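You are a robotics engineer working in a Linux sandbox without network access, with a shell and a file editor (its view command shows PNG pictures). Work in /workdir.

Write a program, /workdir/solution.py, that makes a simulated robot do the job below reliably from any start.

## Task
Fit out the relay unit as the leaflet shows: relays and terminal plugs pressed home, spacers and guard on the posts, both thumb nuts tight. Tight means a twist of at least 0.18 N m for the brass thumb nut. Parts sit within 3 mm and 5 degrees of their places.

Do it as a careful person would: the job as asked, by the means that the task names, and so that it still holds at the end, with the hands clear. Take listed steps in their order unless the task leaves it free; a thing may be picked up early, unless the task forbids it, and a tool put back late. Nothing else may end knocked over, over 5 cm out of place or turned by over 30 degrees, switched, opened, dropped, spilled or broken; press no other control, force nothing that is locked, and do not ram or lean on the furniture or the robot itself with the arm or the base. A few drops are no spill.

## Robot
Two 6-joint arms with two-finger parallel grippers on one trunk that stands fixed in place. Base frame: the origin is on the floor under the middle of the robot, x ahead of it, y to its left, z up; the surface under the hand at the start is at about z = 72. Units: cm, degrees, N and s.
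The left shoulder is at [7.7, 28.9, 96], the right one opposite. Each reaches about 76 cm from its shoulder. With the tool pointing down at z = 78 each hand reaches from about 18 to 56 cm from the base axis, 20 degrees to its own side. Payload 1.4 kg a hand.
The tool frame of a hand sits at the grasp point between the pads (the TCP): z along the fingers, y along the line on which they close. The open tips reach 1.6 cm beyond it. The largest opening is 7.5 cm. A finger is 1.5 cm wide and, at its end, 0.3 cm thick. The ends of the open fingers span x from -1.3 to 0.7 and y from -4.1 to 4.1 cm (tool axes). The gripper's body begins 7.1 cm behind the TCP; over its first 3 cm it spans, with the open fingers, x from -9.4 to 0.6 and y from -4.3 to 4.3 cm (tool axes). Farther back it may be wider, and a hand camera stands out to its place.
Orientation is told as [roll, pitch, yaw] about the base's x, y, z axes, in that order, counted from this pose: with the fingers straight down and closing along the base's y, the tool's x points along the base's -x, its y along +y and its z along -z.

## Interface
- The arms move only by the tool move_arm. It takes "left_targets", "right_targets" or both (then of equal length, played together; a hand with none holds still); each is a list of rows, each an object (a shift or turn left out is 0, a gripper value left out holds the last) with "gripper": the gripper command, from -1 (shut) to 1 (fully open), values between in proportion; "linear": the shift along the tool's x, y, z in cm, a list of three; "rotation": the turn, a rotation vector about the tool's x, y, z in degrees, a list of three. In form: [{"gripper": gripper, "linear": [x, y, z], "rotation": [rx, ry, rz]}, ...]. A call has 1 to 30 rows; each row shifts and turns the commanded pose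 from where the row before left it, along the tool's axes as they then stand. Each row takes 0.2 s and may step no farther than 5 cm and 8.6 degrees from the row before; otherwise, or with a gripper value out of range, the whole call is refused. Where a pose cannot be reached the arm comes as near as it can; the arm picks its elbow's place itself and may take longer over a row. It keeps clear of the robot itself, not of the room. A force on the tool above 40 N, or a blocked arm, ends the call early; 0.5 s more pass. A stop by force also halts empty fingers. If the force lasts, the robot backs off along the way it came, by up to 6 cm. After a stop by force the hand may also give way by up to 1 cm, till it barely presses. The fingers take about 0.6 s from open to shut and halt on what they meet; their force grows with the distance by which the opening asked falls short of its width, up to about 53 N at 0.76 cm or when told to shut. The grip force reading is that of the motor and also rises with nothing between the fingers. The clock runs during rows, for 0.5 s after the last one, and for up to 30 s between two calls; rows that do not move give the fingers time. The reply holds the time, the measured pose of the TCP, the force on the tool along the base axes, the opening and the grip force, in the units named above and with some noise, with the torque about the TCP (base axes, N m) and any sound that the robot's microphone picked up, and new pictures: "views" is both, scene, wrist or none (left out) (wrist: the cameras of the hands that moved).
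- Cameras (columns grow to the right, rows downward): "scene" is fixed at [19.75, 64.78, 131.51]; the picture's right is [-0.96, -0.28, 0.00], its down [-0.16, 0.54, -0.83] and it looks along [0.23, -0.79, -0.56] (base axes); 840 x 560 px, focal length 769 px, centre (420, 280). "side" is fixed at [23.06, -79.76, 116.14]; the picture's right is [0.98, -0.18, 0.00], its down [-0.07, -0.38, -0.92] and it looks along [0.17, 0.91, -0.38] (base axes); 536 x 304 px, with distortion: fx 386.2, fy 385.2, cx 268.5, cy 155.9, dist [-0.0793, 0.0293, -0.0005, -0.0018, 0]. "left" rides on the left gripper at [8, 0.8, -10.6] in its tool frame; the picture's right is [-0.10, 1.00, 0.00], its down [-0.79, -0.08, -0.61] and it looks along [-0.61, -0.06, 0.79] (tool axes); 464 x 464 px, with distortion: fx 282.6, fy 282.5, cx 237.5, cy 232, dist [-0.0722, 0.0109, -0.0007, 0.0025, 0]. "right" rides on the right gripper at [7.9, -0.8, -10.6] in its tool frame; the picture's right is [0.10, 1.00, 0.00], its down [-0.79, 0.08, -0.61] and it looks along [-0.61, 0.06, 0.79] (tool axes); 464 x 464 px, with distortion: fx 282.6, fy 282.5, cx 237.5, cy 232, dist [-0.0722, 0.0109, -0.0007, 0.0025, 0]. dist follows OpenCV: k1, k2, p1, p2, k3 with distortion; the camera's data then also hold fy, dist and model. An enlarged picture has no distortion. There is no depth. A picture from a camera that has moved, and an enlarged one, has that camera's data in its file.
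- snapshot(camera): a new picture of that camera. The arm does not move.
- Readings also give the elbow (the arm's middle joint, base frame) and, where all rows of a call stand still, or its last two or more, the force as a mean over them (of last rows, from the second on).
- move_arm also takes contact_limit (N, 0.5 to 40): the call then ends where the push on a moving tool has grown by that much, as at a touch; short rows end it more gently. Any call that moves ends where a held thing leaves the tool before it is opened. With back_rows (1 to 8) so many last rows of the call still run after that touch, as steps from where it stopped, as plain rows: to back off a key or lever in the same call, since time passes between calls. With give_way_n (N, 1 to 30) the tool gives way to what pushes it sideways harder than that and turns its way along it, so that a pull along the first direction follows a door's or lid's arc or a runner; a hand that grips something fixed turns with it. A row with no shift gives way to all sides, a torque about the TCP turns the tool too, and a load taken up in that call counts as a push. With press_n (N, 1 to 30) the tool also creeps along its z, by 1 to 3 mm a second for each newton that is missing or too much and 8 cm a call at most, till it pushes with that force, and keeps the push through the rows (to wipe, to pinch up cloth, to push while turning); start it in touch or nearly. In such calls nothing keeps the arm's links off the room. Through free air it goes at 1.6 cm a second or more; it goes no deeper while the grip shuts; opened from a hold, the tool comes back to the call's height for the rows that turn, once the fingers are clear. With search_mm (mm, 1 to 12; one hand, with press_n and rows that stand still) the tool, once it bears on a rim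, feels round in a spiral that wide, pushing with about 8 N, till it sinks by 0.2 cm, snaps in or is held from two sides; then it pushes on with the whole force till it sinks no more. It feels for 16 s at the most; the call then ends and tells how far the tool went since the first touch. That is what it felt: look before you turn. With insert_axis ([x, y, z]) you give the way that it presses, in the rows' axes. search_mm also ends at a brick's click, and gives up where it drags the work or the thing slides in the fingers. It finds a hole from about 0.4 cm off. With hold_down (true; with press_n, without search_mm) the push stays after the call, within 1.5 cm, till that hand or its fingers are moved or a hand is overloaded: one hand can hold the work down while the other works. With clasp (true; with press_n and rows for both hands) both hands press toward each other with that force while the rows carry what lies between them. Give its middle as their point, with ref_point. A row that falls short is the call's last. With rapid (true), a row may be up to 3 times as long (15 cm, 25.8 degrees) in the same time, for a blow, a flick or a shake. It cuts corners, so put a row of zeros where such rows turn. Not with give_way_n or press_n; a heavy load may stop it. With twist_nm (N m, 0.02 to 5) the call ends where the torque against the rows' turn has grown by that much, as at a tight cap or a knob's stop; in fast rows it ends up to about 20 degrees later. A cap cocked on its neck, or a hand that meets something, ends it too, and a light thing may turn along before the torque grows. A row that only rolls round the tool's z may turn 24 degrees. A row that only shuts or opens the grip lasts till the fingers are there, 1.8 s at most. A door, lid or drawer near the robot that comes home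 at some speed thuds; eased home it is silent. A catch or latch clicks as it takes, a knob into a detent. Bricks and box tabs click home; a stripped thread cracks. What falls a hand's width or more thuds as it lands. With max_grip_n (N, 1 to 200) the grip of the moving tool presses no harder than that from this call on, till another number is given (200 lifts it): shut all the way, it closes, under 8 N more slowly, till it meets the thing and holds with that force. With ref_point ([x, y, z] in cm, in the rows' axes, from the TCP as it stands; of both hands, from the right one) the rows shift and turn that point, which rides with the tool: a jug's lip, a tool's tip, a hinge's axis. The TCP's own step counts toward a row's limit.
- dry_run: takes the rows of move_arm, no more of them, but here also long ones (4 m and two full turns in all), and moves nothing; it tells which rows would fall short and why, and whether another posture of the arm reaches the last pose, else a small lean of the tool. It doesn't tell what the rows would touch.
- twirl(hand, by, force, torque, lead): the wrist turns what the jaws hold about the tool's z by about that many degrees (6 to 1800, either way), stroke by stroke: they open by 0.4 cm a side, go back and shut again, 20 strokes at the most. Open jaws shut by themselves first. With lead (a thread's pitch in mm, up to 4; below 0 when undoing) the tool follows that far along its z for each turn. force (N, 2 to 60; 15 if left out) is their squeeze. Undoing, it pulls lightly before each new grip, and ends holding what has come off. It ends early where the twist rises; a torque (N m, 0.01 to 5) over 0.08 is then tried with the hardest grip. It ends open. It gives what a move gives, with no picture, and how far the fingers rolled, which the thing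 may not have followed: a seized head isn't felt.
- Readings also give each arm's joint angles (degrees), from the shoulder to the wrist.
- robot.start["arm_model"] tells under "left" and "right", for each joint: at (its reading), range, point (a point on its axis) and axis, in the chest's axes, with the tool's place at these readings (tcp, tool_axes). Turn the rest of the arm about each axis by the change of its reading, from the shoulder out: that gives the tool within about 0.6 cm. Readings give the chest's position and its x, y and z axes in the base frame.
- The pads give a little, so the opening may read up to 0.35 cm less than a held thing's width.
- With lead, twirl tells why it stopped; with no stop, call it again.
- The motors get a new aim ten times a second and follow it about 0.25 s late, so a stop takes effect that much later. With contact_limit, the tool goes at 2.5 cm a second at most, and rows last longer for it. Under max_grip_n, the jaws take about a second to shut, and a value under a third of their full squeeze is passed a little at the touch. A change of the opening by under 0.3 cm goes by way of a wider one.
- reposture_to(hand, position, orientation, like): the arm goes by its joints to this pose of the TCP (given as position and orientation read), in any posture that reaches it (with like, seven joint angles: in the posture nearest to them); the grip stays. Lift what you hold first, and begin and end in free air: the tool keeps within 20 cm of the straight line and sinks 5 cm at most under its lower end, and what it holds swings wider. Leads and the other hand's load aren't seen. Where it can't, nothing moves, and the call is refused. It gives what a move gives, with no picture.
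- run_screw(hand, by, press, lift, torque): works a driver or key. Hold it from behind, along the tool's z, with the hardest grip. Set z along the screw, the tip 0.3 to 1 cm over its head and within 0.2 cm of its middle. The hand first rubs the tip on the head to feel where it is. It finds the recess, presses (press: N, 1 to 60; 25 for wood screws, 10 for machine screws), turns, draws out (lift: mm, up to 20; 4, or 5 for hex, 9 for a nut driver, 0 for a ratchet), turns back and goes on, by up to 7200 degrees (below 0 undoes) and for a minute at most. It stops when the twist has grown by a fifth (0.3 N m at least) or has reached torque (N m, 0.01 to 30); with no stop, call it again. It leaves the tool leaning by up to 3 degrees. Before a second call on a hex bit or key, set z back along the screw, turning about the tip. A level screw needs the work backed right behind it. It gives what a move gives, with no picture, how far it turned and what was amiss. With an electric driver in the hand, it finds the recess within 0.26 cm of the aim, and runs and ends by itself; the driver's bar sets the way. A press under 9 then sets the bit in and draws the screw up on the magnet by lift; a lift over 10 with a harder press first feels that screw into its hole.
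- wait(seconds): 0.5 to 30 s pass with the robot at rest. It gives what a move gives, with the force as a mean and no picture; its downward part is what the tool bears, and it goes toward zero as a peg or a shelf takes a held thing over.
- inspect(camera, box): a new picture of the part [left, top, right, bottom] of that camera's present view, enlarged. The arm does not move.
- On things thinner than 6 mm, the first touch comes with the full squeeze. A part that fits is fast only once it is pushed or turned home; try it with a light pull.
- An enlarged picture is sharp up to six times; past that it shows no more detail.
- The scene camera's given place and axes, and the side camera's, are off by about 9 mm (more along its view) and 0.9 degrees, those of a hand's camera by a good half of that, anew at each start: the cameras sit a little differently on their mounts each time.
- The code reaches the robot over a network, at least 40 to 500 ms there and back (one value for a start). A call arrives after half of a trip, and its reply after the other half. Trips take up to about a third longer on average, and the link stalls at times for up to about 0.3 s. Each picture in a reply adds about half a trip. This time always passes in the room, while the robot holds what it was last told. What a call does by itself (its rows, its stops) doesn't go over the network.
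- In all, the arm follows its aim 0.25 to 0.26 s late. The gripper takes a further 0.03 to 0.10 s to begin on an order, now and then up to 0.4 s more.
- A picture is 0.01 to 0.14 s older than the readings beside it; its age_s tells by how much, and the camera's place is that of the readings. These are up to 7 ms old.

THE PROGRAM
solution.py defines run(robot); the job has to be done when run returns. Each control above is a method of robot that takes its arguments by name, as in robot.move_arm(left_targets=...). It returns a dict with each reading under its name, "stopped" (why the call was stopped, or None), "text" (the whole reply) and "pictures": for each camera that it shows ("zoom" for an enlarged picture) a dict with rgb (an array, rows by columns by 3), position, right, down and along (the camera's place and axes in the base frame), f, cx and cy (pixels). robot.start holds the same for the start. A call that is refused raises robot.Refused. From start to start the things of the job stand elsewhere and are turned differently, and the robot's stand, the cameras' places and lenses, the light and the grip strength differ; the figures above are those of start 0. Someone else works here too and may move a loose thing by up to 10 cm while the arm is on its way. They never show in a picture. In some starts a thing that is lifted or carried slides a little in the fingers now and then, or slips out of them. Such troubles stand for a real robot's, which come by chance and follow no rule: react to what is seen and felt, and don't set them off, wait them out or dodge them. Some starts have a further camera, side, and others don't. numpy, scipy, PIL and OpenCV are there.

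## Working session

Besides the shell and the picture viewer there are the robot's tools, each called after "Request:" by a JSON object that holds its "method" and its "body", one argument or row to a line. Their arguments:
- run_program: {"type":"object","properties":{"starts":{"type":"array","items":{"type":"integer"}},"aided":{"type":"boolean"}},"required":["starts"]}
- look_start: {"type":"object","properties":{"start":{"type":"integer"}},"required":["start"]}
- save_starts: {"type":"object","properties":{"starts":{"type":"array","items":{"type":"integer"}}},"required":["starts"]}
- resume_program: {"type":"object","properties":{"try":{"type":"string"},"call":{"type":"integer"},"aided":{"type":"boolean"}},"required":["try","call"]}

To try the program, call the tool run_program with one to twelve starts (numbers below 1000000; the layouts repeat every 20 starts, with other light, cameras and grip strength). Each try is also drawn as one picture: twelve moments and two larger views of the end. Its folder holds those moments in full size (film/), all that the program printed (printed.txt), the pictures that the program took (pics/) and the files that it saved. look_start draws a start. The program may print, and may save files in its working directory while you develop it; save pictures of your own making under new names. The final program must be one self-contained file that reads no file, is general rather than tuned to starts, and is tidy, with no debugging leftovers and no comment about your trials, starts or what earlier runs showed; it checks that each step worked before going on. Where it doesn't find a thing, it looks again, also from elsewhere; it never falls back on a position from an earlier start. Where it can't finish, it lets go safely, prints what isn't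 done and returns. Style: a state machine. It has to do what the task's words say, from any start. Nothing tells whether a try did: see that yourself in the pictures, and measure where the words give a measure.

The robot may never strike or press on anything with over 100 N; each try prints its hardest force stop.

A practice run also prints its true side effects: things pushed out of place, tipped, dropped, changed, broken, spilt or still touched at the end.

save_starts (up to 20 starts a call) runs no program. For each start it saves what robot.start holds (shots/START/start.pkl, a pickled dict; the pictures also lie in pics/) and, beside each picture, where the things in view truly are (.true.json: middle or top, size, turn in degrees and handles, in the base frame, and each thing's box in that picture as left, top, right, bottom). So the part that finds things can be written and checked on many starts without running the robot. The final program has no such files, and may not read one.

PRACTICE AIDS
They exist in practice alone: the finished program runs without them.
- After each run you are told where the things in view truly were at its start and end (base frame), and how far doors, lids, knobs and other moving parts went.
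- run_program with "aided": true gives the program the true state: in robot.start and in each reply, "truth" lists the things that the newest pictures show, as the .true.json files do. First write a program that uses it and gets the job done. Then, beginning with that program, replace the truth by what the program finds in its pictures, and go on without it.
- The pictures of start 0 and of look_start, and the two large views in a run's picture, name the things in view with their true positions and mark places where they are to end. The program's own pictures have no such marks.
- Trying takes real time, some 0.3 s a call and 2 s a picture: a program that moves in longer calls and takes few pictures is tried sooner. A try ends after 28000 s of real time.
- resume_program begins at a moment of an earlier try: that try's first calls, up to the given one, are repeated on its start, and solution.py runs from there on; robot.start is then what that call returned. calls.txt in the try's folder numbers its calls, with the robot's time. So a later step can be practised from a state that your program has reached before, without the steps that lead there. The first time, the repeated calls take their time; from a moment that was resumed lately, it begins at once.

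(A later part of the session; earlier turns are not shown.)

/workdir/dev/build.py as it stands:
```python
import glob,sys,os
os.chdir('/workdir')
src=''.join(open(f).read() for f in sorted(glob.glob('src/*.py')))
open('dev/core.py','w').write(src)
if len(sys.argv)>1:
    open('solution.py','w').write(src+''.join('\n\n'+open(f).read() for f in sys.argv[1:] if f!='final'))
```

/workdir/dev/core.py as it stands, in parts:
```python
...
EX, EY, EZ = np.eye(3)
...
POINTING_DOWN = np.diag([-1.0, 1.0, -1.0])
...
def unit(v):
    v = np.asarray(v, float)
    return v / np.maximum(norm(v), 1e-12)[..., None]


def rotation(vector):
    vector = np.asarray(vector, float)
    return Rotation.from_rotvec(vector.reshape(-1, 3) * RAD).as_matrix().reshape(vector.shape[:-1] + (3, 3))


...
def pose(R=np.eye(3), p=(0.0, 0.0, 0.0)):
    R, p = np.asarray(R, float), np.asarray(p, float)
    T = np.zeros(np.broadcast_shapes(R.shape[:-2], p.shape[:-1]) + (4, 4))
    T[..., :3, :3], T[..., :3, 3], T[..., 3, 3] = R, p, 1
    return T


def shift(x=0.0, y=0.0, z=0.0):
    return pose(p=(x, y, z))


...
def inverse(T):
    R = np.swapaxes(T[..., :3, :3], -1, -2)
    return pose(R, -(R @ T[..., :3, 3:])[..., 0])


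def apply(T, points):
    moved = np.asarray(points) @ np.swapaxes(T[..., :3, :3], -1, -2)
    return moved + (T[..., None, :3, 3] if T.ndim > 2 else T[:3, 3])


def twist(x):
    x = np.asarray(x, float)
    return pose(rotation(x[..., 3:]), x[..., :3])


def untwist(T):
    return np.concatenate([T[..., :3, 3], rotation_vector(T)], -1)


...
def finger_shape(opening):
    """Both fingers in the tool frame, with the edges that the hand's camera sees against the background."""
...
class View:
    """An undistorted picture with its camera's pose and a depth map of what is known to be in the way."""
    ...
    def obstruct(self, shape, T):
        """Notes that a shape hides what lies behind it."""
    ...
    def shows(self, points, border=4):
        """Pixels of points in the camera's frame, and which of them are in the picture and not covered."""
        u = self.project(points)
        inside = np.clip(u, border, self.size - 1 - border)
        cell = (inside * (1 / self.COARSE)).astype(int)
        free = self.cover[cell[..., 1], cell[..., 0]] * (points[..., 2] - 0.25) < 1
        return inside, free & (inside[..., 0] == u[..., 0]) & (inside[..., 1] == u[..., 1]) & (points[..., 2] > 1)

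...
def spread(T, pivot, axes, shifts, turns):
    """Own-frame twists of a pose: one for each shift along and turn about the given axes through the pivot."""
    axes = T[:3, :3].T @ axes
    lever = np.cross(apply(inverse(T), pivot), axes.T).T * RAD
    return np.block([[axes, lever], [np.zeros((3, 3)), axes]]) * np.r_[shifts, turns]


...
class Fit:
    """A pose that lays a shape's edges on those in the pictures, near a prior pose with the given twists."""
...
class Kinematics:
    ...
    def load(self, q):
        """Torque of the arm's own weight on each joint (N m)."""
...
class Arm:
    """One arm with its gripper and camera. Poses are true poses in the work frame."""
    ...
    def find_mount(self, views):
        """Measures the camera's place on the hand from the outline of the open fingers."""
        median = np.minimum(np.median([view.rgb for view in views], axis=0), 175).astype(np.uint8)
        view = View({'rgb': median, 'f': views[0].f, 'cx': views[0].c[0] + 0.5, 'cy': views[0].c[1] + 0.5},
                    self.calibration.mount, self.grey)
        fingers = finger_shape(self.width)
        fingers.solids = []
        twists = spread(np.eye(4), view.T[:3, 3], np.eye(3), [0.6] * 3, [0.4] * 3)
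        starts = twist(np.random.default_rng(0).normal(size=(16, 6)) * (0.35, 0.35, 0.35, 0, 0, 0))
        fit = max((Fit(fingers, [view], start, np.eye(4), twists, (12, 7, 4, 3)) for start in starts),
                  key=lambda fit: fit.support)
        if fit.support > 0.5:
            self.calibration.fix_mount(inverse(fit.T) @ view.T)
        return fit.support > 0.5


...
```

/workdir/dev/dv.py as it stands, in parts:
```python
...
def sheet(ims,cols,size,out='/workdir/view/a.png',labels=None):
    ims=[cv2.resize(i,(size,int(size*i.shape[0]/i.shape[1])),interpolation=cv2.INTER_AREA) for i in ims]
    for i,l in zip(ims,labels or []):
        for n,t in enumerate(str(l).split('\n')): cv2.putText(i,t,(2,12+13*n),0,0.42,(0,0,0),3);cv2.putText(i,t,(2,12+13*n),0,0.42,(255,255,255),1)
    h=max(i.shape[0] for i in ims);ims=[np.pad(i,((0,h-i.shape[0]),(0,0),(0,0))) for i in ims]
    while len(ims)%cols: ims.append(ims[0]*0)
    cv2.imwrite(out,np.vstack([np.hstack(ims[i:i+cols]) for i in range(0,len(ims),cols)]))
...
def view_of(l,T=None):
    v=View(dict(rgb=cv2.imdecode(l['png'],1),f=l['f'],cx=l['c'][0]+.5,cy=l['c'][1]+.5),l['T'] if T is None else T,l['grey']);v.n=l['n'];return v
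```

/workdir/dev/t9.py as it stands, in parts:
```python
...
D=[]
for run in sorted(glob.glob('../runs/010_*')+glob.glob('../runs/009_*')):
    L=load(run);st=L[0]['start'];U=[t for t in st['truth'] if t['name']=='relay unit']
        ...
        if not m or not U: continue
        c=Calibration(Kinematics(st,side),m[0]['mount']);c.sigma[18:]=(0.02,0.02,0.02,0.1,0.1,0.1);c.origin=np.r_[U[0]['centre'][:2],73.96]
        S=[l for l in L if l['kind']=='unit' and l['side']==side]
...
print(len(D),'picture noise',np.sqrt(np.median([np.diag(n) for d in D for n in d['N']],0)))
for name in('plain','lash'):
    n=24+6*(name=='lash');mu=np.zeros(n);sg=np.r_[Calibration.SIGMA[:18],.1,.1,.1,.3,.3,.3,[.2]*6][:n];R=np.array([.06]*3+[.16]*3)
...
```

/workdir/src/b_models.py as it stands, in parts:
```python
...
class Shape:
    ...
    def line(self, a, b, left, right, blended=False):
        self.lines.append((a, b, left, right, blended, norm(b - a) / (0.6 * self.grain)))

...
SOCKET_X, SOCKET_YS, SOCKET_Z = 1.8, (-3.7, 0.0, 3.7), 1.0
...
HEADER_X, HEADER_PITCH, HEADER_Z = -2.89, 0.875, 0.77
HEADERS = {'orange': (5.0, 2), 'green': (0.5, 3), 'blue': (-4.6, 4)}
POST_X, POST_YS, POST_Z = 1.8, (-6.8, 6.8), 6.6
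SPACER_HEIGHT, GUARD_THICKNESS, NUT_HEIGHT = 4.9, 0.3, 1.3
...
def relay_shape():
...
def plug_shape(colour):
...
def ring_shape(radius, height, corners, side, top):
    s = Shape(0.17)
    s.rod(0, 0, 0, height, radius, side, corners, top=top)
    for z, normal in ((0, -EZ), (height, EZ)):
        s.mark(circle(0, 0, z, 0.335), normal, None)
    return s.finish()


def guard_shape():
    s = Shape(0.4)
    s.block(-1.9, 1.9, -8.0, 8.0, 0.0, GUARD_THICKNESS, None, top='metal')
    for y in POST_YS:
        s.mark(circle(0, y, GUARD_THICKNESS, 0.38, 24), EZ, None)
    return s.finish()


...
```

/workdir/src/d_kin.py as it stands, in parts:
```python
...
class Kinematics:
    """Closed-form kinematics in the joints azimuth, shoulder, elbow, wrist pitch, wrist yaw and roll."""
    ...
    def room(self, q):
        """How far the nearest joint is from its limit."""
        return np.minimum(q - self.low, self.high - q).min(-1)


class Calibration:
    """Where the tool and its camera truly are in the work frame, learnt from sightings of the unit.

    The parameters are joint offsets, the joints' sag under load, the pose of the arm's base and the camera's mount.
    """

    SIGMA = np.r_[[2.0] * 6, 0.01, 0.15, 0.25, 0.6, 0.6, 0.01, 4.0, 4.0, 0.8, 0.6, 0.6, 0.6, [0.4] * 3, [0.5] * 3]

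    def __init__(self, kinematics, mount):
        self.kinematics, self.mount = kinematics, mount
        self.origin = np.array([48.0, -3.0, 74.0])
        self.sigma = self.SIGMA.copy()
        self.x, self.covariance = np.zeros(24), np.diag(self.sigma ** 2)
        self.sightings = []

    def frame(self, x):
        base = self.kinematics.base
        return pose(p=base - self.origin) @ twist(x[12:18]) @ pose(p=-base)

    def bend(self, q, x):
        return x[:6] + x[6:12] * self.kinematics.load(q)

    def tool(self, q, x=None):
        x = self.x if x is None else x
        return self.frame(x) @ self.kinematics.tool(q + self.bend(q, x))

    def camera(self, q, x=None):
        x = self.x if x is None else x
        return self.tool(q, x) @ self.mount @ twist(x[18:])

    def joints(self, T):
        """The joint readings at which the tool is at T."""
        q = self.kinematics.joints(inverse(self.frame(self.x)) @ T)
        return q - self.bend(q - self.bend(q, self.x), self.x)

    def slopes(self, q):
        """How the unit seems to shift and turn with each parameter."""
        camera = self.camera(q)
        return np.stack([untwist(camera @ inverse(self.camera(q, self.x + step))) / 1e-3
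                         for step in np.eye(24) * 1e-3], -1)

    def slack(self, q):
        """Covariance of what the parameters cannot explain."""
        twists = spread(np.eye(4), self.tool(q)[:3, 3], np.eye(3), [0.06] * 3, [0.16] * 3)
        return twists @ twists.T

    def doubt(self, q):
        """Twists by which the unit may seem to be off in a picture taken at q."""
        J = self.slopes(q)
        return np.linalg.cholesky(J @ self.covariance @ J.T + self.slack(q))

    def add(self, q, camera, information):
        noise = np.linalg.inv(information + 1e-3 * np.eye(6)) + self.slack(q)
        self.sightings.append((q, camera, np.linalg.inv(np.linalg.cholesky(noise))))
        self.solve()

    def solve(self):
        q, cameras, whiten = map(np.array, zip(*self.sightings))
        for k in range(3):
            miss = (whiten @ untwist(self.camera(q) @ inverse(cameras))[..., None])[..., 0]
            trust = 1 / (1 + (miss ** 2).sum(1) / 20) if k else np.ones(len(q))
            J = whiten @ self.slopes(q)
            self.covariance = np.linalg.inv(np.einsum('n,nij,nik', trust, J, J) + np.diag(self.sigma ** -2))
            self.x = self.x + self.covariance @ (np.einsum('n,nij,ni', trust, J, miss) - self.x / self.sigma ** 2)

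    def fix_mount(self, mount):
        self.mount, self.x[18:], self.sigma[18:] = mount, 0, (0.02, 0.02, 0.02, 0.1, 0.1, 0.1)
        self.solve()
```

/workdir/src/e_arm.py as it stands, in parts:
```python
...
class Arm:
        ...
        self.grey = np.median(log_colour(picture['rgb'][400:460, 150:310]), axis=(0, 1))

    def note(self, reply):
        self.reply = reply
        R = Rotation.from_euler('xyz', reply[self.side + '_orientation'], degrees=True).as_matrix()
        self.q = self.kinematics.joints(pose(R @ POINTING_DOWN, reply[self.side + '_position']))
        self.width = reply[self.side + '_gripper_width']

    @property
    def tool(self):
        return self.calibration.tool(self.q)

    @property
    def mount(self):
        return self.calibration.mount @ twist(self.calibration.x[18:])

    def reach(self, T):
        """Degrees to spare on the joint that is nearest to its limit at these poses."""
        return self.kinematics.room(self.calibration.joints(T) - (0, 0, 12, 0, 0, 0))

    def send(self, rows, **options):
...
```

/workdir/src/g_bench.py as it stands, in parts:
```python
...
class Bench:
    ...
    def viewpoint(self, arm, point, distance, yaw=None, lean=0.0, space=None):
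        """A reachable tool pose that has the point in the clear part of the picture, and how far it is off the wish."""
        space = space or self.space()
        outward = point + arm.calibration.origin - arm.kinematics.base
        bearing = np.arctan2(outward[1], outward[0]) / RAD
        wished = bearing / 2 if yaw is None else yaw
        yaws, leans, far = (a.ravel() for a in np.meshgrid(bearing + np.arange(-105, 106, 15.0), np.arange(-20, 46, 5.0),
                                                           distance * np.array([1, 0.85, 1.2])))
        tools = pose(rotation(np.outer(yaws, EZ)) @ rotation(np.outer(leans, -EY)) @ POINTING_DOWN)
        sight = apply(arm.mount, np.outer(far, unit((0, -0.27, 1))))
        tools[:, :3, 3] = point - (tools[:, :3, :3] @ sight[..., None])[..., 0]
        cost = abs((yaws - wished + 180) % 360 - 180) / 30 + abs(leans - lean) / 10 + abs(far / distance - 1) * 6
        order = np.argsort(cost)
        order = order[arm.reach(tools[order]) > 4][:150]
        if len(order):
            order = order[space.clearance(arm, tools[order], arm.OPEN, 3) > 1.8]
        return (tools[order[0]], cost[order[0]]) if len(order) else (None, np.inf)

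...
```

View /workdir/view/a.png

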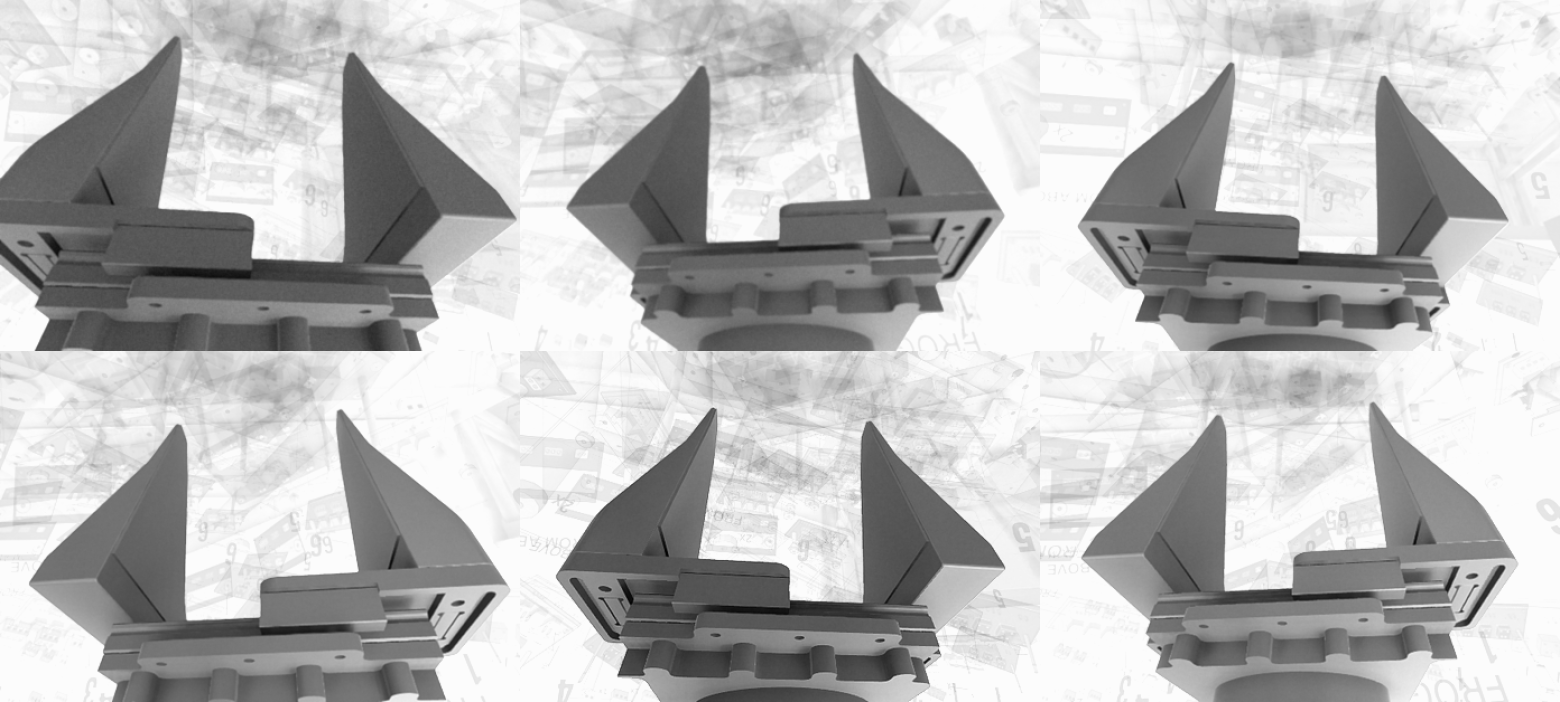

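```bash
cd /workdir; python3 - <<'E'
s=open('src/e_arm.py').read()
a=s.index("        median = np.minimum(np.median")
s=s[:a]+'''        mean = np.minimum([view.rgb for view in views], 2 * np.exp(self.grey)).mean(0).astype(np.uint8)
        view = View({'rgb': mean, 'f': views[0].f, 'cx': views[0].c[0] + 0.5, 'cy': views[0].c[1] + 0.5},
                    self.calibration.mount, self.grey)
        fingers = finger_shape(self.width)
        fingers.solids = []
        twists = spread(np.eye(4), view.T[:3, 3], view.T[:3, :3], (0.4, 0.4, 0.8), [0.5] * 3)
        starts = twist(np.random.default_rng(0).normal(size=(40, 6)) @ twists.T)
        fit = max((Fit(fingers, [view], start, np.eye(4), twists, (20, 12, 7, 4, 3)) for start in starts),
                  key=lambda fit: fit.support)
        if fit.support > 0.7:
            self.calibration.fix_mount(inverse(fit.T) @ view.T)
        return fit.support > 0.7
'''
open('src/e_arm.py','w').write(s)
E
python3 dev/build.py; cd dev; cat > t12.py <<'E'
from dv import *
import core
R=[];ims=[];out={}
for run in sorted(glob.glob('../runs/010_*')):
  L=load(run);P=[l for l in L if l['kind']=='pic']
  for side in('right','left'):
    m=[l for l in L if l['kind']=='mount' and l['side']==side]
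    if not m: continue
    m=m[0];vs=[view_of(l) for l in P if l['side']==side and l['point'] is None][:7]
    a=Arm.__new__(Arm);a.grey=vs[0].grey;a.width=7.5
    class C:
        mount=m['nominal']
        def fix_mount(s,x): s.got=x
    a.calibration=C();fits=[];F0=core.Fit
    class F(F0):
        def __init__(s,*x): F0.__init__(s,*x);fits.append(s)
    core.Fit=F;t=time.time();ok=a.find_mount(vs);core.Fit=F0;sup=np.sort([f.support for f in fits])[::-1]
    d=untwist(inverse(m['nominal'])@a.calibration.got) if ok else None
    print(run[-3:],side,ok,sup[[0,3,10]],d,'old',untwist(inverse(m['nominal'])@m['mount']),'%.1f'%(time.time()-t));R.append(d);out[run[-3:],side]=a.calibration.got if ok else None
R=np.array([r for r in R if r is not None]);print(R.mean(0),R.std(0));pickle.dump(out,open('mounts.pkl','wb'))
E
python3 t12.py
```

```text
100 right True [1.00 1.00 1.00] [0.28 0.33 1.27 0.03 -0.05 0.07] old [-0.04 0.46 -0.04 -0.25 -0.06 -0.15] 0.3
100 left True [1.00 1.00 1.00] [-0.32 -0.02 -0.46 0.56 -0.27 0.31] old [-0.37 -0.03 -0.52 0.41 -0.11 0.26] 0.3
101 right True [1.00 1.00 1.00] [0.04 0.29 1.57 -0.04 0.01 -0.14] old [0.09 0.47 1.15 0.02 0.19 0.47] 0.3
101 left True [1.00 1.00 1.00] [0.40 -0.03 0.00 0.55 -0.01 -0.37] old [0.41 -0.03 -0.02 0.40 -0.05 -0.32] 0.3
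103 right True [1.00 1.00 1.00] [0.20 0.60 0.96 0.24 0.05 -0.13] old [0.21 0.62 0.95 0.21 0.01 -0.10] 0.2
103 left True [1.00 1.00 1.00] [0.37 -0.11 -0.45 0.23 0.20 0.12] old [0.40 -0.10 -0.45 0.16 0.08 0.14] 0.3
104 right True [1.00 1.00 1.00] [0.05 -0.52 -0.36 0.73 -0.10 -0.20] old [0.07 -0.52 -0.38 0.60 -0.18 -0.18] 0.3
104 left True [1.00 1.00 1.00] [0.33 -0.35 0.54 0.89 0.05 0.35] old [0.33 -0.36 0.53 0.71 0.05 0.38] 0.3
105 right True [1.00 1.00 1.00] [0.16 0.25 -0.20 0.22 0.28 0.39] old [0.16 0.26 -0.25 0.19 0.26 0.39] 0.3
105 left True [1.00 1.00 1.00] [0.22 0.17 0.33 0.47 0.03 0.20] old [0.22 0.17 0.29 0.36 0.02 0.21] 0.2
107 right True [1.00 1.00 1.00] [0.32 0.25 0.43 0.05 0.24 0.33] old [0.34 0.27 0.37 0.02 0.15 0.36] 0.3
107 left True [1.00 1.00 1.00] [-0.60 -0.18 -0.19 0.82 -0.12 0.45] old [-0.62 -0.18 -0.25 0.66 -0.05 0.46] 0.3
108 right True [1.00 1.00 1.00] [0.21 0.12 0.22 0.03 -0.01 -0.34] old [0.22 0.13 0.21 0.04 -0.04 -0.31] 0.3
109 right True [1.00 1.00 1.00] [0.49 -0.21 -0.31 -0.21 -0.16 -0.60] old [0.50 -0.20 -0.34 -0.23 -0.19 -0.57] 0.3
109 left True [1.00 1.00 1.00] [-0.36 -0.32 -0.63 0.84 -0.54 -0.83] old [-0.39 -0.34 -0.66 0.62 -0.42 -0.80] 0.3
110 right True [1.00 1.00 1.00] [-0.17 -0.10 0.04 0.57 0.17 0.07] old [-0.17 -0.11 0.02 0.47 0.13 0.07] 0.3
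110 left True [1.00 1.00 1.00] [0.62 -0.00 -0.10 -0.00 0.17 -0.10] old [0.65 0.01 -0.13 -0.05 0.10 -0.06] 0.3
111 right True [1.00 1.00 1.00] [0.66 -0.53 -0.43 0.48 0.13 -0.15] old [0.48 -0.58 -1.49 -0.01 0.12 -0.01] 0.3
111 left True [0.99 0.99 0.99] [-0.28 0.43 0.28 0.71 -0.36 -0.22] old [-0.32 0.44 0.18 0.50 -0.21 -0.21] 0.3
112 right True [1.00 1.00 1.00] [0.09 -0.50 -0.98 -0.12 0.12 -0.20] old [0.10 -0.50 -1.01 -0.23 0.08 -0.21] 0.3
112 left True [1.00 1.00 1.00] [-0.15 -0.33 -0.42 0.32 0.06 0.33] old [-0.17 -0.33 -0.44 0.24 0.12 0.28] 0.3
114 right True [1.00 1.00 1.00] [0.07 -0.33 0.09 0.40 -0.06 -0.18] old [0.08 -0.33 0.08 0.31 -0.08 -0.19] 0.3
114 left True [1.00 1.00 1.00] [-0.14 -0.22 0.11 0.22 0.27 0.09] old [-0.13 -0.22 0.11 0.20 0.25 0.10] 0.3
[0.11 -0.06 0.06 0.35 0.00 -0.03] [0.32 0.31 0.59 0.32 0.20 0.32]
```

```bash
cd /workdir/dev; sed -i 's/size=(40, 6)/size=(24, 6)/' ../src/e_arm.py; sed -e "s/glob.glob('..\/runs\/010_\*')+glob.glob('..\/runs\/009_\*')/glob.glob('..\/runs\/010_*')/" -e "s/m\[0\]\['mount'\]/pickle.load(open('mounts.pkl','rb'))[run[-3:],side]/" -e "s/for name in('plain','lash')/for name in('plain',)/" t9.py > t9b.py; python3 t9b.py
```

```text
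22 picture noise [0.14 0.10 0.11 0.26 0.42 0.21]
plain 
mean [-0.112 0.707 -0.009 -0.006 0.393 0.225 0.000 0.066 0.196 0.499 -0.007 0.033 0.378 0.056 -0.676 -0.258 -0.974 -0.059 0.038 0.031 -0.322 -0.463 -0.011 0.080] 
sd [0.230 0.036 0.154 1.513 1.292 2.336 0.010 0.007 0.013 0.152 0.603 0.010 0.626 0.234 0.158 0.189 0.086 0.362 0.042 0.070 0.086 0.116 0.028 0.208] 
res [0.071 0.067 0.071 0.109 0.122 0.091]
```

```bash
cd /workdir; python3 - <<'E'
s=open('src/d_kin.py').read()
a=s.index("class Calibration:")
s=s[:a]+'''class Calibration:
    """Where the tool and its camera truly are in the work frame, learnt from sightings of the unit.

    The parameters are joint offsets, the joints' sag under load, the pose of the arm's base and that of the hand.
    """

    USUAL = np.r_[-0.1, 0.7, 0, 0, 0.4, 0.2, 0, 0.066, 0.196, 0.5, 0, 0, 0, 0, -0.68, -0.26, -0.97, 0, 0, 0, -0.3, -0.45, 0, 0]
    SIGMA = np.r_[0.4, 0.25, 0.3, 2, 2, 2.5, 0.01, 0.02, 0.04, 0.25, 0.5, 0.01, 4, 4, 0.3, 0.3, 0.25, 0.5, 0.4, 0.4, 0.7, [0.5] * 3]

    def __init__(self, kinematics, mount):
        self.kinematics, self.mount = kinematics, mount
        self.origin = np.array([48.0, -3.0, 73.96])
        self.sigma = self.SIGMA.copy()
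        self.x, self.covariance = self.USUAL, np.diag(self.sigma ** 2)
        self.sightings = []

    def frame(self, x):
        base = self.kinematics.base
        return pose(p=base - self.origin) @ twist(x[12:18]) @ pose(p=-base)

    def bend(self, q, x):
        return x[:6] + x[6:12] * self.kinematics.load(q)

    def hand(self, x):
        return self.mount @ twist(x[18:]) @ inverse(self.mount)

    def tool(self, q, x=None):
        x = self.x if x is None else x
        return self.frame(x) @ self.kinematics.tool(q + self.bend(q, x)) @ self.hand(x)

    def camera(self, q, x=None):
        return self.tool(q, x) @ self.mount

    def joints(self, T):
        """The joint readings at which the tool is at T."""
        q = self.kinematics.joints(inverse(self.frame(self.x)) @ T @ inverse(self.hand(self.x)))
        return q - self.bend(q - self.bend(q, self.x), self.x)

    def slopes(self, q):
        """How the unit seems to shift and turn with each parameter."""
        camera = self.camera(q)
        return np.stack([untwist(camera @ inverse(self.camera(q, self.x + step))) / 1e-3
                         for step in np.eye(24) * 1e-3], -1)

    def slack(self, q):
        """Covariance of what the parameters cannot explain."""
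        twists = spread(np.eye(4), self.tool(q)[:3, 3], np.eye(3), [0.07] * 3, [0.15] * 3)
        return twists @ twists.T

    def doubt(self, q):
        """Twists by which the unit may seem to be off in a picture taken at q."""
        J = self.slopes(q)
        return np.linalg.cholesky(J @ self.covariance @ J.T + self.slack(q))

    def add(self, q, camera, information):
        noise = np.linalg.inv(3 * information + 1e-3 * np.eye(6)) + self.slack(q)
        self.sightings.append((q, camera, np.linalg.inv(np.linalg.cholesky(noise))))
        self.solve()

    def solve(self):
        q, cameras, whiten = map(np.array, zip(*self.sightings))
        for k in range(3):
            miss = (whiten @ untwist(self.camera(q) @ inverse(cameras))[..., None])[..., 0]
            trust = 1 / (1 + (miss ** 2).sum(1) / 20) if k else np.ones(len(q))
            J = whiten @ self.slopes(q)
            self.covariance = np.linalg.inv(np.einsum('n,nij,nik', trust, J, J) + np.diag(self.sigma ** -2))
            pull = np.einsum('n,nij,ni', trust, J, miss) + (self.USUAL - self.x) / self.sigma ** 2
            self.x = self.x + self.covariance @ pull

    def fix_mount(self, mount):
        self.mount, self.sigma[18:] = mount, (0.07, 0.08, 0.12, 0.15, 0.1, 0.2)
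        self.solve()
'''
open('src/d_kin.py','w').write(s)
s=open('src/e_arm.py').read()
s=s.replace('''    @property
    def mount(self):
        return self.calibration.mount @ twist(self.calibration.x[18:])

''','')
open('src/e_arm.py','w').write(s)
s=open('src/g_bench.py').read()
s=s.replace("arm.mount,","arm.calibration.mount,")
open('src/g_bench.py','w').write(s)
E
python3 dev/build.py; cd dev; cat > t13.py <<'E'
from dv import *
L=load('../runs/010_start100');st=L[0]['start']
for side in('left','right'):
    k=Kinematics(st,side);print(side,k.base,k.offset,k.links,k.wrist,k.low,k.high)
for n in range(20):
    d=json.load(open(glob.glob(f'../shots/{n}/pics/*scene.true.json')[0]));T=[v for v in d.values() if isinstance(v,list) and v and isinstance(v[0],dict)][0]
    U=[t for t in T if t['name']=='relay unit'][0]['centre'];s=pickle.load(open(f'../shots/{n}/start.pkl','rb'))
    out=[]
    for y in(-6.8,6.8):
        best=0
        for side in('left','right'):
            k=Kinematics(s,side);yaws=np.arange(-180,180,5.)
            P=pose(rotation(np.outer(yaws,EZ))@POINTING_DOWN,(U[0]+1.8,U[1]+y,80.8));ok=k.room(k.joints(P)-(0,0,12,0,0,0))>2
            out.append(ok.sum()*5)
    p=s['pictures']['scene'];print(n,U[:2],'vertical stroke',out,'scene',np.array(p['position'])-[U[0],U[1],74],round(p['f']),'side' in s['pictures'] and np.array(s['pictures']['side']['position'])-[U[0],U[1],74])
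E
python3 t13.py
```

```text
left [6.00 30.01 95.99] 1.9981241202688091 [26.40 25.23 7.40] [-4.41 0.01 -16.63] [-172.99 -28.00 0.00 -164.24 -88.00 -118.00] [148.01 178.00 161.23 11.76 88.00 118.00]
right [6.00 -29.99 95.99] 1.9994499243541954 [26.40 25.23 7.40] [-4.40 -0.00 -16.63] [-148.00 -27.99 0.00 -164.23 -88.00 -118.00] [173.00 178.01 161.23 11.77 88.00 118.00]
0 [48.7, -0.3] vertical stroke [np.int64(0), np.int64(120), np.int64(110), np.int64(0)] scene [-28.95 65.08 57.51] 769 [-25.64 -79.46 42.14]
1 [48.7, -0.3] vertical stroke [np.int64(0), np.int64(120), np.int64(110), np.int64(0)] scene [6.56 41.78 83.19] 769 [-38.67 73.47 41.42]
2 [43.7, -5.3] vertical stroke [np.int64(0), np.int64(245), np.int64(175), np.int64(110)] scene [-37.14 -67.69 65.39] 769 [-27.72 75.75 36.15]
3 [43.7, -5.3] vertical stroke [np.int64(0), np.int64(245), np.int64(175), np.int64(110)] scene [-29.09 -64.15 59.53] 716 [-43.21 84.40 42.43]
4 [48.7, 4.7] vertical stroke [np.int64(0), np.int64(50), np.int64(210), np.int64(0)] scene [-0.54 -73.52 88.69] 769 [-40.64 65.73 43.20]
5 [48.7, 4.7] vertical stroke [np.int64(0), np.int64(55), np.int64(210), np.int64(0)] scene [10.00 93.75 77.79] 769 [-51.27 65.63 42.16]
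6 [53.7, -5.3] vertical stroke [np.int64(0), np.int64(60), np.int64(0), np.int64(0)] scene [12.24 61.85 87.63] 769 [-62.59 -95.40 37.37]
7 [43.7, -5.3] vertical stroke [np.int64(0), np.int64(245), np.int64(175), np.int64(110)] scene [-37.27 -61.74 58.35] 716 [-39.90 68.68 30.11]
8 [53.7, -0.3] vertical stroke [np.int64(0), np.int64(0), np.int64(0), np.int64(0)] scene [-14.43 65.41 80.92] 769 [-62.70 -97.26 49.91]
9 [48.7, 4.7] vertical stroke [np.int64(0), np.int64(55), np.int64(220), np.int64(0)] scene [-55.57 67.94 62.15] 769 [-62.43 -94.77 65.56]
10 [43.7, 4.7] vertical stroke [np.int64(95), np.int64(200), np.int64(245), np.int64(0)] scene [5.80 -51.72 73.74] 769 [-51.45 -105.05 48.45]
11 [43.7, 4.7] vertical stroke [np.int64(95), np.int64(200), np.int64(245), np.int64(0)] scene [10.93 76.19 103.54] 769 [-33.40 72.79 50.55]
12 [48.7, -0.3] vertical stroke [np.int64(0), np.int64(120), np.int64(115), np.int64(0)] scene [5.18 52.89 64.98] 748 [-31.85 -79.16 38.07]
13 [43.7, -0.3] vertical stroke [np.int64(10), np.int64(245), np.int64(245), np.int64(20)] scene [3.52 59.32 89.08] 769 [-40.55 -71.89 33.56]
14 [53.7, -10.3] vertical stroke [np.int64(0), np.int64(95), np.int64(0), np.int64(0)] scene [10.00 54.89 63.74] 714 [-20.81 -78.62 38.58]
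15 [43.7, -10.3] vertical stroke [np.int64(0), np.int64(240), np.int64(80), np.int64(240)] scene [-44.99 -66.53 56.19] 769 [-15.21 71.33 28.75]
16 [48.7, -5.3] vertical stroke [np.int64(0), np.int64(240), np.int64(45), np.int64(0)] scene [-14.01 65.66 56.91] 743 [-51.76 -107.54 52.90]
17 [43.7, -10.3] vertical stroke [np.int64(0), np.int64(240), np.int64(80), np.int64(240)] scene [11.64 41.01 74.13] 769 [-40.70 -67.24 42.81]
18 [43.7, 4.7] vertical stroke [np.int64(95), np.int64(200), np.int64(245), np.int64(0)] scene [-29.21 66.63 55.74] 769 [-30.59 -84.76 35.12]
19 [43.7, -0.3] vertical stroke [np.int64(10), np.int64(245), np.int64(245), np.int64(20)] scene [5.49 61.09 61.98] 703 [-35.33 -76.46 28.03]
```

```bash
cd /workdir; cat > src/g0_kinds.py <<'E'


# ------------------------------------------------------------ kinds of parts

PINCH = np.array([-0.2, 0.0, 0.9])


class Kind:
    """A kind of part: its looks, its seats on the unit, the ways to hold it and the ways it can lie.

    A part is let down onto its seat; it first meets the unit when it is still `entry` above it.
    """

    def __init__(self, name, shape, colour, seats, entry, axes, heights, rests, yaws=(0,)):
        self.name, self.shape, self.colour, self.entry, self.yaws = name, shape, colour, entry, np.array(yaws, float)
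        self.seats = [shift(*seat) for seat in seats]
        self.hull = shape.corners[ConvexHull(shape.corners).vertices]
        self.rests = pose(np.array(rests))
        self.rests[:, 2, 3] = -apply(self.rests, self.hull)[..., 2].min(1)
        self.grasps, self.widths, self.grasp_costs = self.list_grasps(axes, heights)

    def list_grasps(self, axes, heights):
        """Tool poses in the part's frame that close along one of the axes, from all directions round it."""
        grasps, widths, costs = [], [], []
        for axis in axes:
            along = rotation(np.outer(np.arange(0, 360, 10), axis)) @ (EX if abs(axis[2]) > 0.5 else EZ)
            R = np.stack([np.cross(axis, along), axis + 0 * along, along], -1)
            for rank, height in enumerate(heights):
                centre = self.shape.centre if abs(axis[2]) > 0.5 else EZ * height
                for back in (0, 0.3, 0.6):
                    grasps.append(pose(R, centre - R @ (PINCH + EZ * back)))
                    widths += [np.ptp(self.hull @ axis)] * len(R)
                    costs += [0.15 * rank + 2 * back ** 2] * len(R)
        return np.concatenate(grasps), np.array(widths), np.array(costs)


class Part:
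    """One part: where it was last seen, and the seat it is on once it is fitted."""

    def __init__(self, kind, T):
        self.kind, self.T, self.seat = kind, T, None

    @property
    def centre(self):
        return apply(self.T, self.kind.shape.centre)


def list_kinds():
    """The kinds in the order in which the leaflet fits them."""
    faces = [np.eye(3), rotation(EY * 90), rotation(EY * -90), rotation(EX * 90), rotation(EX * -90), rotation(EX * 180)]
    flat, radial = [EX, -EX, EY, -EY], list(rotation(np.outer(np.arange(0, 360, 30), EZ)) @ EY)
    any_yaw = np.arange(0, 360, 15)

    def on_posts(z):
        return [(POST_X, y, z) for y in POST_YS]

    kinds = [Kind('relay', relay_shape(), 'yellow', [(SOCKET_X, y, SOCKET_Z) for y in SOCKET_YS], 0.7, flat, (2.5, 2.0), faces)]
    kinds += [Kind(colour + ' plug', plug_shape(colour), colour, [(HEADER_X, y, 0)], HEADER_Z, flat + [EZ, -EZ], (1.2,), faces)
              for colour, (y, _) in HEADERS.items()]
    return kinds + [
        Kind('spacer', ring_shape(0.7, SPACER_HEIGHT, 24, 'pale', 'pale'), 'pale', on_posts(0), POST_Z, radial,
             (3.9, 1.0), faces[:2], any_yaw),
        Kind('guard', guard_shape(), 'metal', [(POST_X, 0, SPACER_HEIGHT)], POST_Z - SPACER_HEIGHT, flat[:2],
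             (-0.1,), faces[:1], (0, 180)),
        Kind('nut', ring_shape(1.3, NUT_HEIGHT, 12, 'tarnish', 'brass'), 'brass', on_posts(SPACER_HEIGHT + GUARD_THICKNESS),
             POST_Z - SPACER_HEIGHT - GUARD_THICKNESS, radial, (0.75,), faces[:2], any_yaw)]
E
mv src/g_bench.py src/g1_bench.py
cat > dev/t14.py <<'E'
from dv import *
L=load('../runs/010_start100');P=[l for l in L if l['kind']=='pic' and l['point'] is not None]
ims=[]
for run in('100','101','112','104'):
    L=load('../runs/010_start'+run);P=[l for l in L if l['kind']=='pic' and l['point'] is not None]
    ims+=[view_of(l).rgb[:,:,::-1] for l in P if np.hypot(l['point'][0]+11.2,l['point'][1]+17)<2.5][:1]
sheet(ims,4,440)
E
python3 dev/build.py; cd dev; python3 t14.py; cat mp.py | head -40
```

```text
from ef import *
RP=dict(hx=1.35,hy=1.05,bh=0.3,H=3.4,r=0.1,bx=1.35,by=1.05,pl=0.7,pr=0.11,lx0=-0.6,lx1=1.2,ly=0.85,fx0=-1.2,fx1=-0.75,fy=0.4,fh=0.08)
def make_relay(p):
    g=type('g',(),p);S=Shape();up=(0,0,1)
    S.loft([rect(-g.bx,g.bx,-g.by,g.by,z) for z in(0,g.bh)],'base')
    rings=[rrect(g.hx,g.hy,g.r,g.bh)]+[rrect(g.hx-g.r*(1-np.cos(a)),g.hy-g.r*(1-np.cos(a)),g.r*max(np.cos(a),0.05),g.H-g.r*(1-np.sin(a))) for a in np.radians([0,30,60,90])]
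    S.loft(rings,'case',True,soft_rings=(1,2,3,4),skip_rings=(0,))
    S.decal(rect(g.lx0,g.lx1,-g.ly,g.ly,g.H),up,'label')
    S.loft([rect(g.fx0,g.fx1,-g.fy,g.fy,z) for z in(g.H,g.H+g.fh)],'flag',soft_rings=(1,),smooth=True)
    for x,y in((-.8,.65),(-.8,-.65),(.8,.35),(.8,-.35)):
        S.loft([circ(x,y,0,g.pr,12),circ(x,y,-g.pl+0.1,g.pr,12),circ(x,y,-g.pl,g.pr*.4,12)],'pin',True,soft_rings=(1,2),skip_rings=(0,))
    return S
PP=dict(hx=0.75,e=0.15,H=2.0,sr=0.29,sz=0.02,sx=0,w=0.25,z0=0.6,z1=1.1,hr=0.14,hx0=0.0)
def make_plug(p,n):
    g=type('g',(),p);S=Shape();hy=n*0.44+g.e
    S.loft([rect(-g.hx,g.hx,-hy,hy,z) for z in(0,g.H)],'body')
    for y in (np.arange(n)-(n-1)/2)*0.88:
        S.decal(circ(g.sx,y,g.H+g.sz,g.sr),(0,0,1),'screw');S.decal(circ(g.hx0,y,0,g.hr,8),(0,0,-1),'hole')
        S.decal([(-g.hx,y-g.w,g.z0),(-g.hx,y+g.w,g.z0),(-g.hx,y+g.w,g.z1),(-g.hx,y-g.w,g.z1)],(-1,0,0),'entry')
    return S
NP=dict(R=1.3,H=1.3,r=0.31)
def make_nut(p):
    g=type('g',(),p);S=Shape();S.loft([circ(0,0,z,g.R,12) for z in(0,g.H)],'body',True)
    S.decal(circ(0,0,g.H,g.r),(0,0,1),'hole');S.decal(circ(0,0,0,g.r),(0,0,-1),'hole');return S
SP=dict(R=0.7,H=4.9,r=0.35)
def make_spacer(p):
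    g=type('g',(),p);S=Shape();S.loft([circ(0,0,z,g.R,24) for z in(0,g.H)],'body',True)
    S.decal(circ(0,0,g.H,g.r),(0,0,1),'hole');S.decal(circ(0,0,0,g.r),(0,0,-1),'hole');return S
GP=dict(hx=1.9,hy=8,t=0.3,r=0.36,ty=6.8,bx=1.9,by=5.7,bz=-0.8)
def make_guard(p):
    g=type('g',(),p);S=Shape();S.loft([rect(-g.hx,g.hx,-g.hy,g.hy,z) for z in(0,g.t)],'plate')
    for y in(-g.ty,g.ty):S.decal(circ(0,y,g.t,g.r),(0,0,1),'hole')
    return S
```

View /workdir/view/a.png

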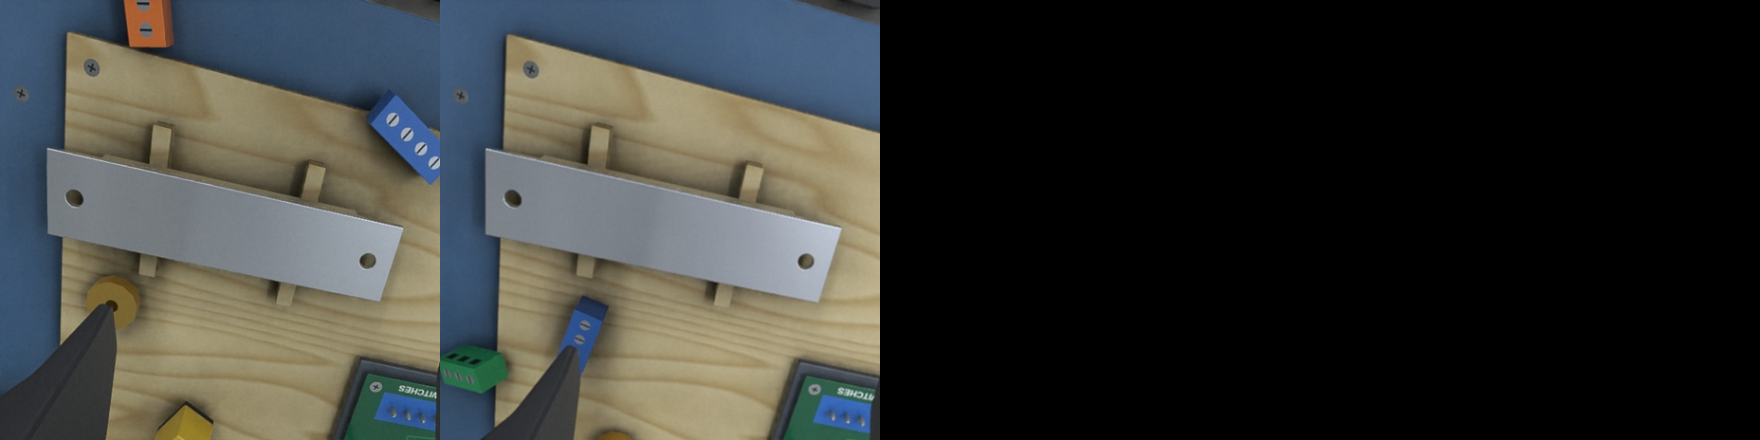

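```bash
cd /workdir/dev; cat > t15.py <<'E'
from dv import *
def ortho(V,x0,x1,y0,y1,z,k):
    X,Y=np.meshgrid(np.arange(x1,x0,-1/k),np.arange(y1,y0,-1/k),indexing='ij');P=np.stack([X,Y,X*0+z],-1);S=[]
    for v in V:
        u,seen=v.shows(apply(inverse(v.T),P));im=cv2.remap(v.rgb,u.astype(np.float32),None,cv2.INTER_LINEAR).astype(np.float32);im[~seen]=np.nan;S.append(im)
    im=np.nan_to_num(np.nanmedian(S,0))[:,:,::-1].astype(np.uint8).copy()
    for x in range(int(x0),int(x1)+1): cv2.line(im,(0,int((x1-x)*k)),(12,int((x1-x)*k)),(0,0,255));cv2.putText(im,str(x),(14,int((x1-x)*k)+4),0,.4,(0,0,255))
    for y in range(int(y0),int(y1)+1): cv2.line(im,(int((y1-y)*k),0),(int((y1-y)*k),12),(0,0,255));cv2.putText(im,str(y),(int((y1-y)*k)-10,24),0,.4,(0,0,255))
    return im
V=[]
for run in sorted(glob.glob('../runs/010_*')):
    L=load(run)
    for u in [l for l in L if l['kind']=='unit']:
        l=[l for l in L if l['kind']=='pic' and l['n']==u['n']][0];v=view_of(l);v.obstruct(finger_shape(7.5),l['tool']);v.T=u['camera']
        if v.T[2,3]>24: V.append(v)
V=V[::2]
sheet([ortho(V,-17,-5,-23,-11,0.14,40),ortho(V,-5,7,8,20,-1.06,40),ortho(V,-5,7,8,20,0.5,40)],3,480)
E
python3 t15.py 2>/dev/null
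```

```text
(no output)
```

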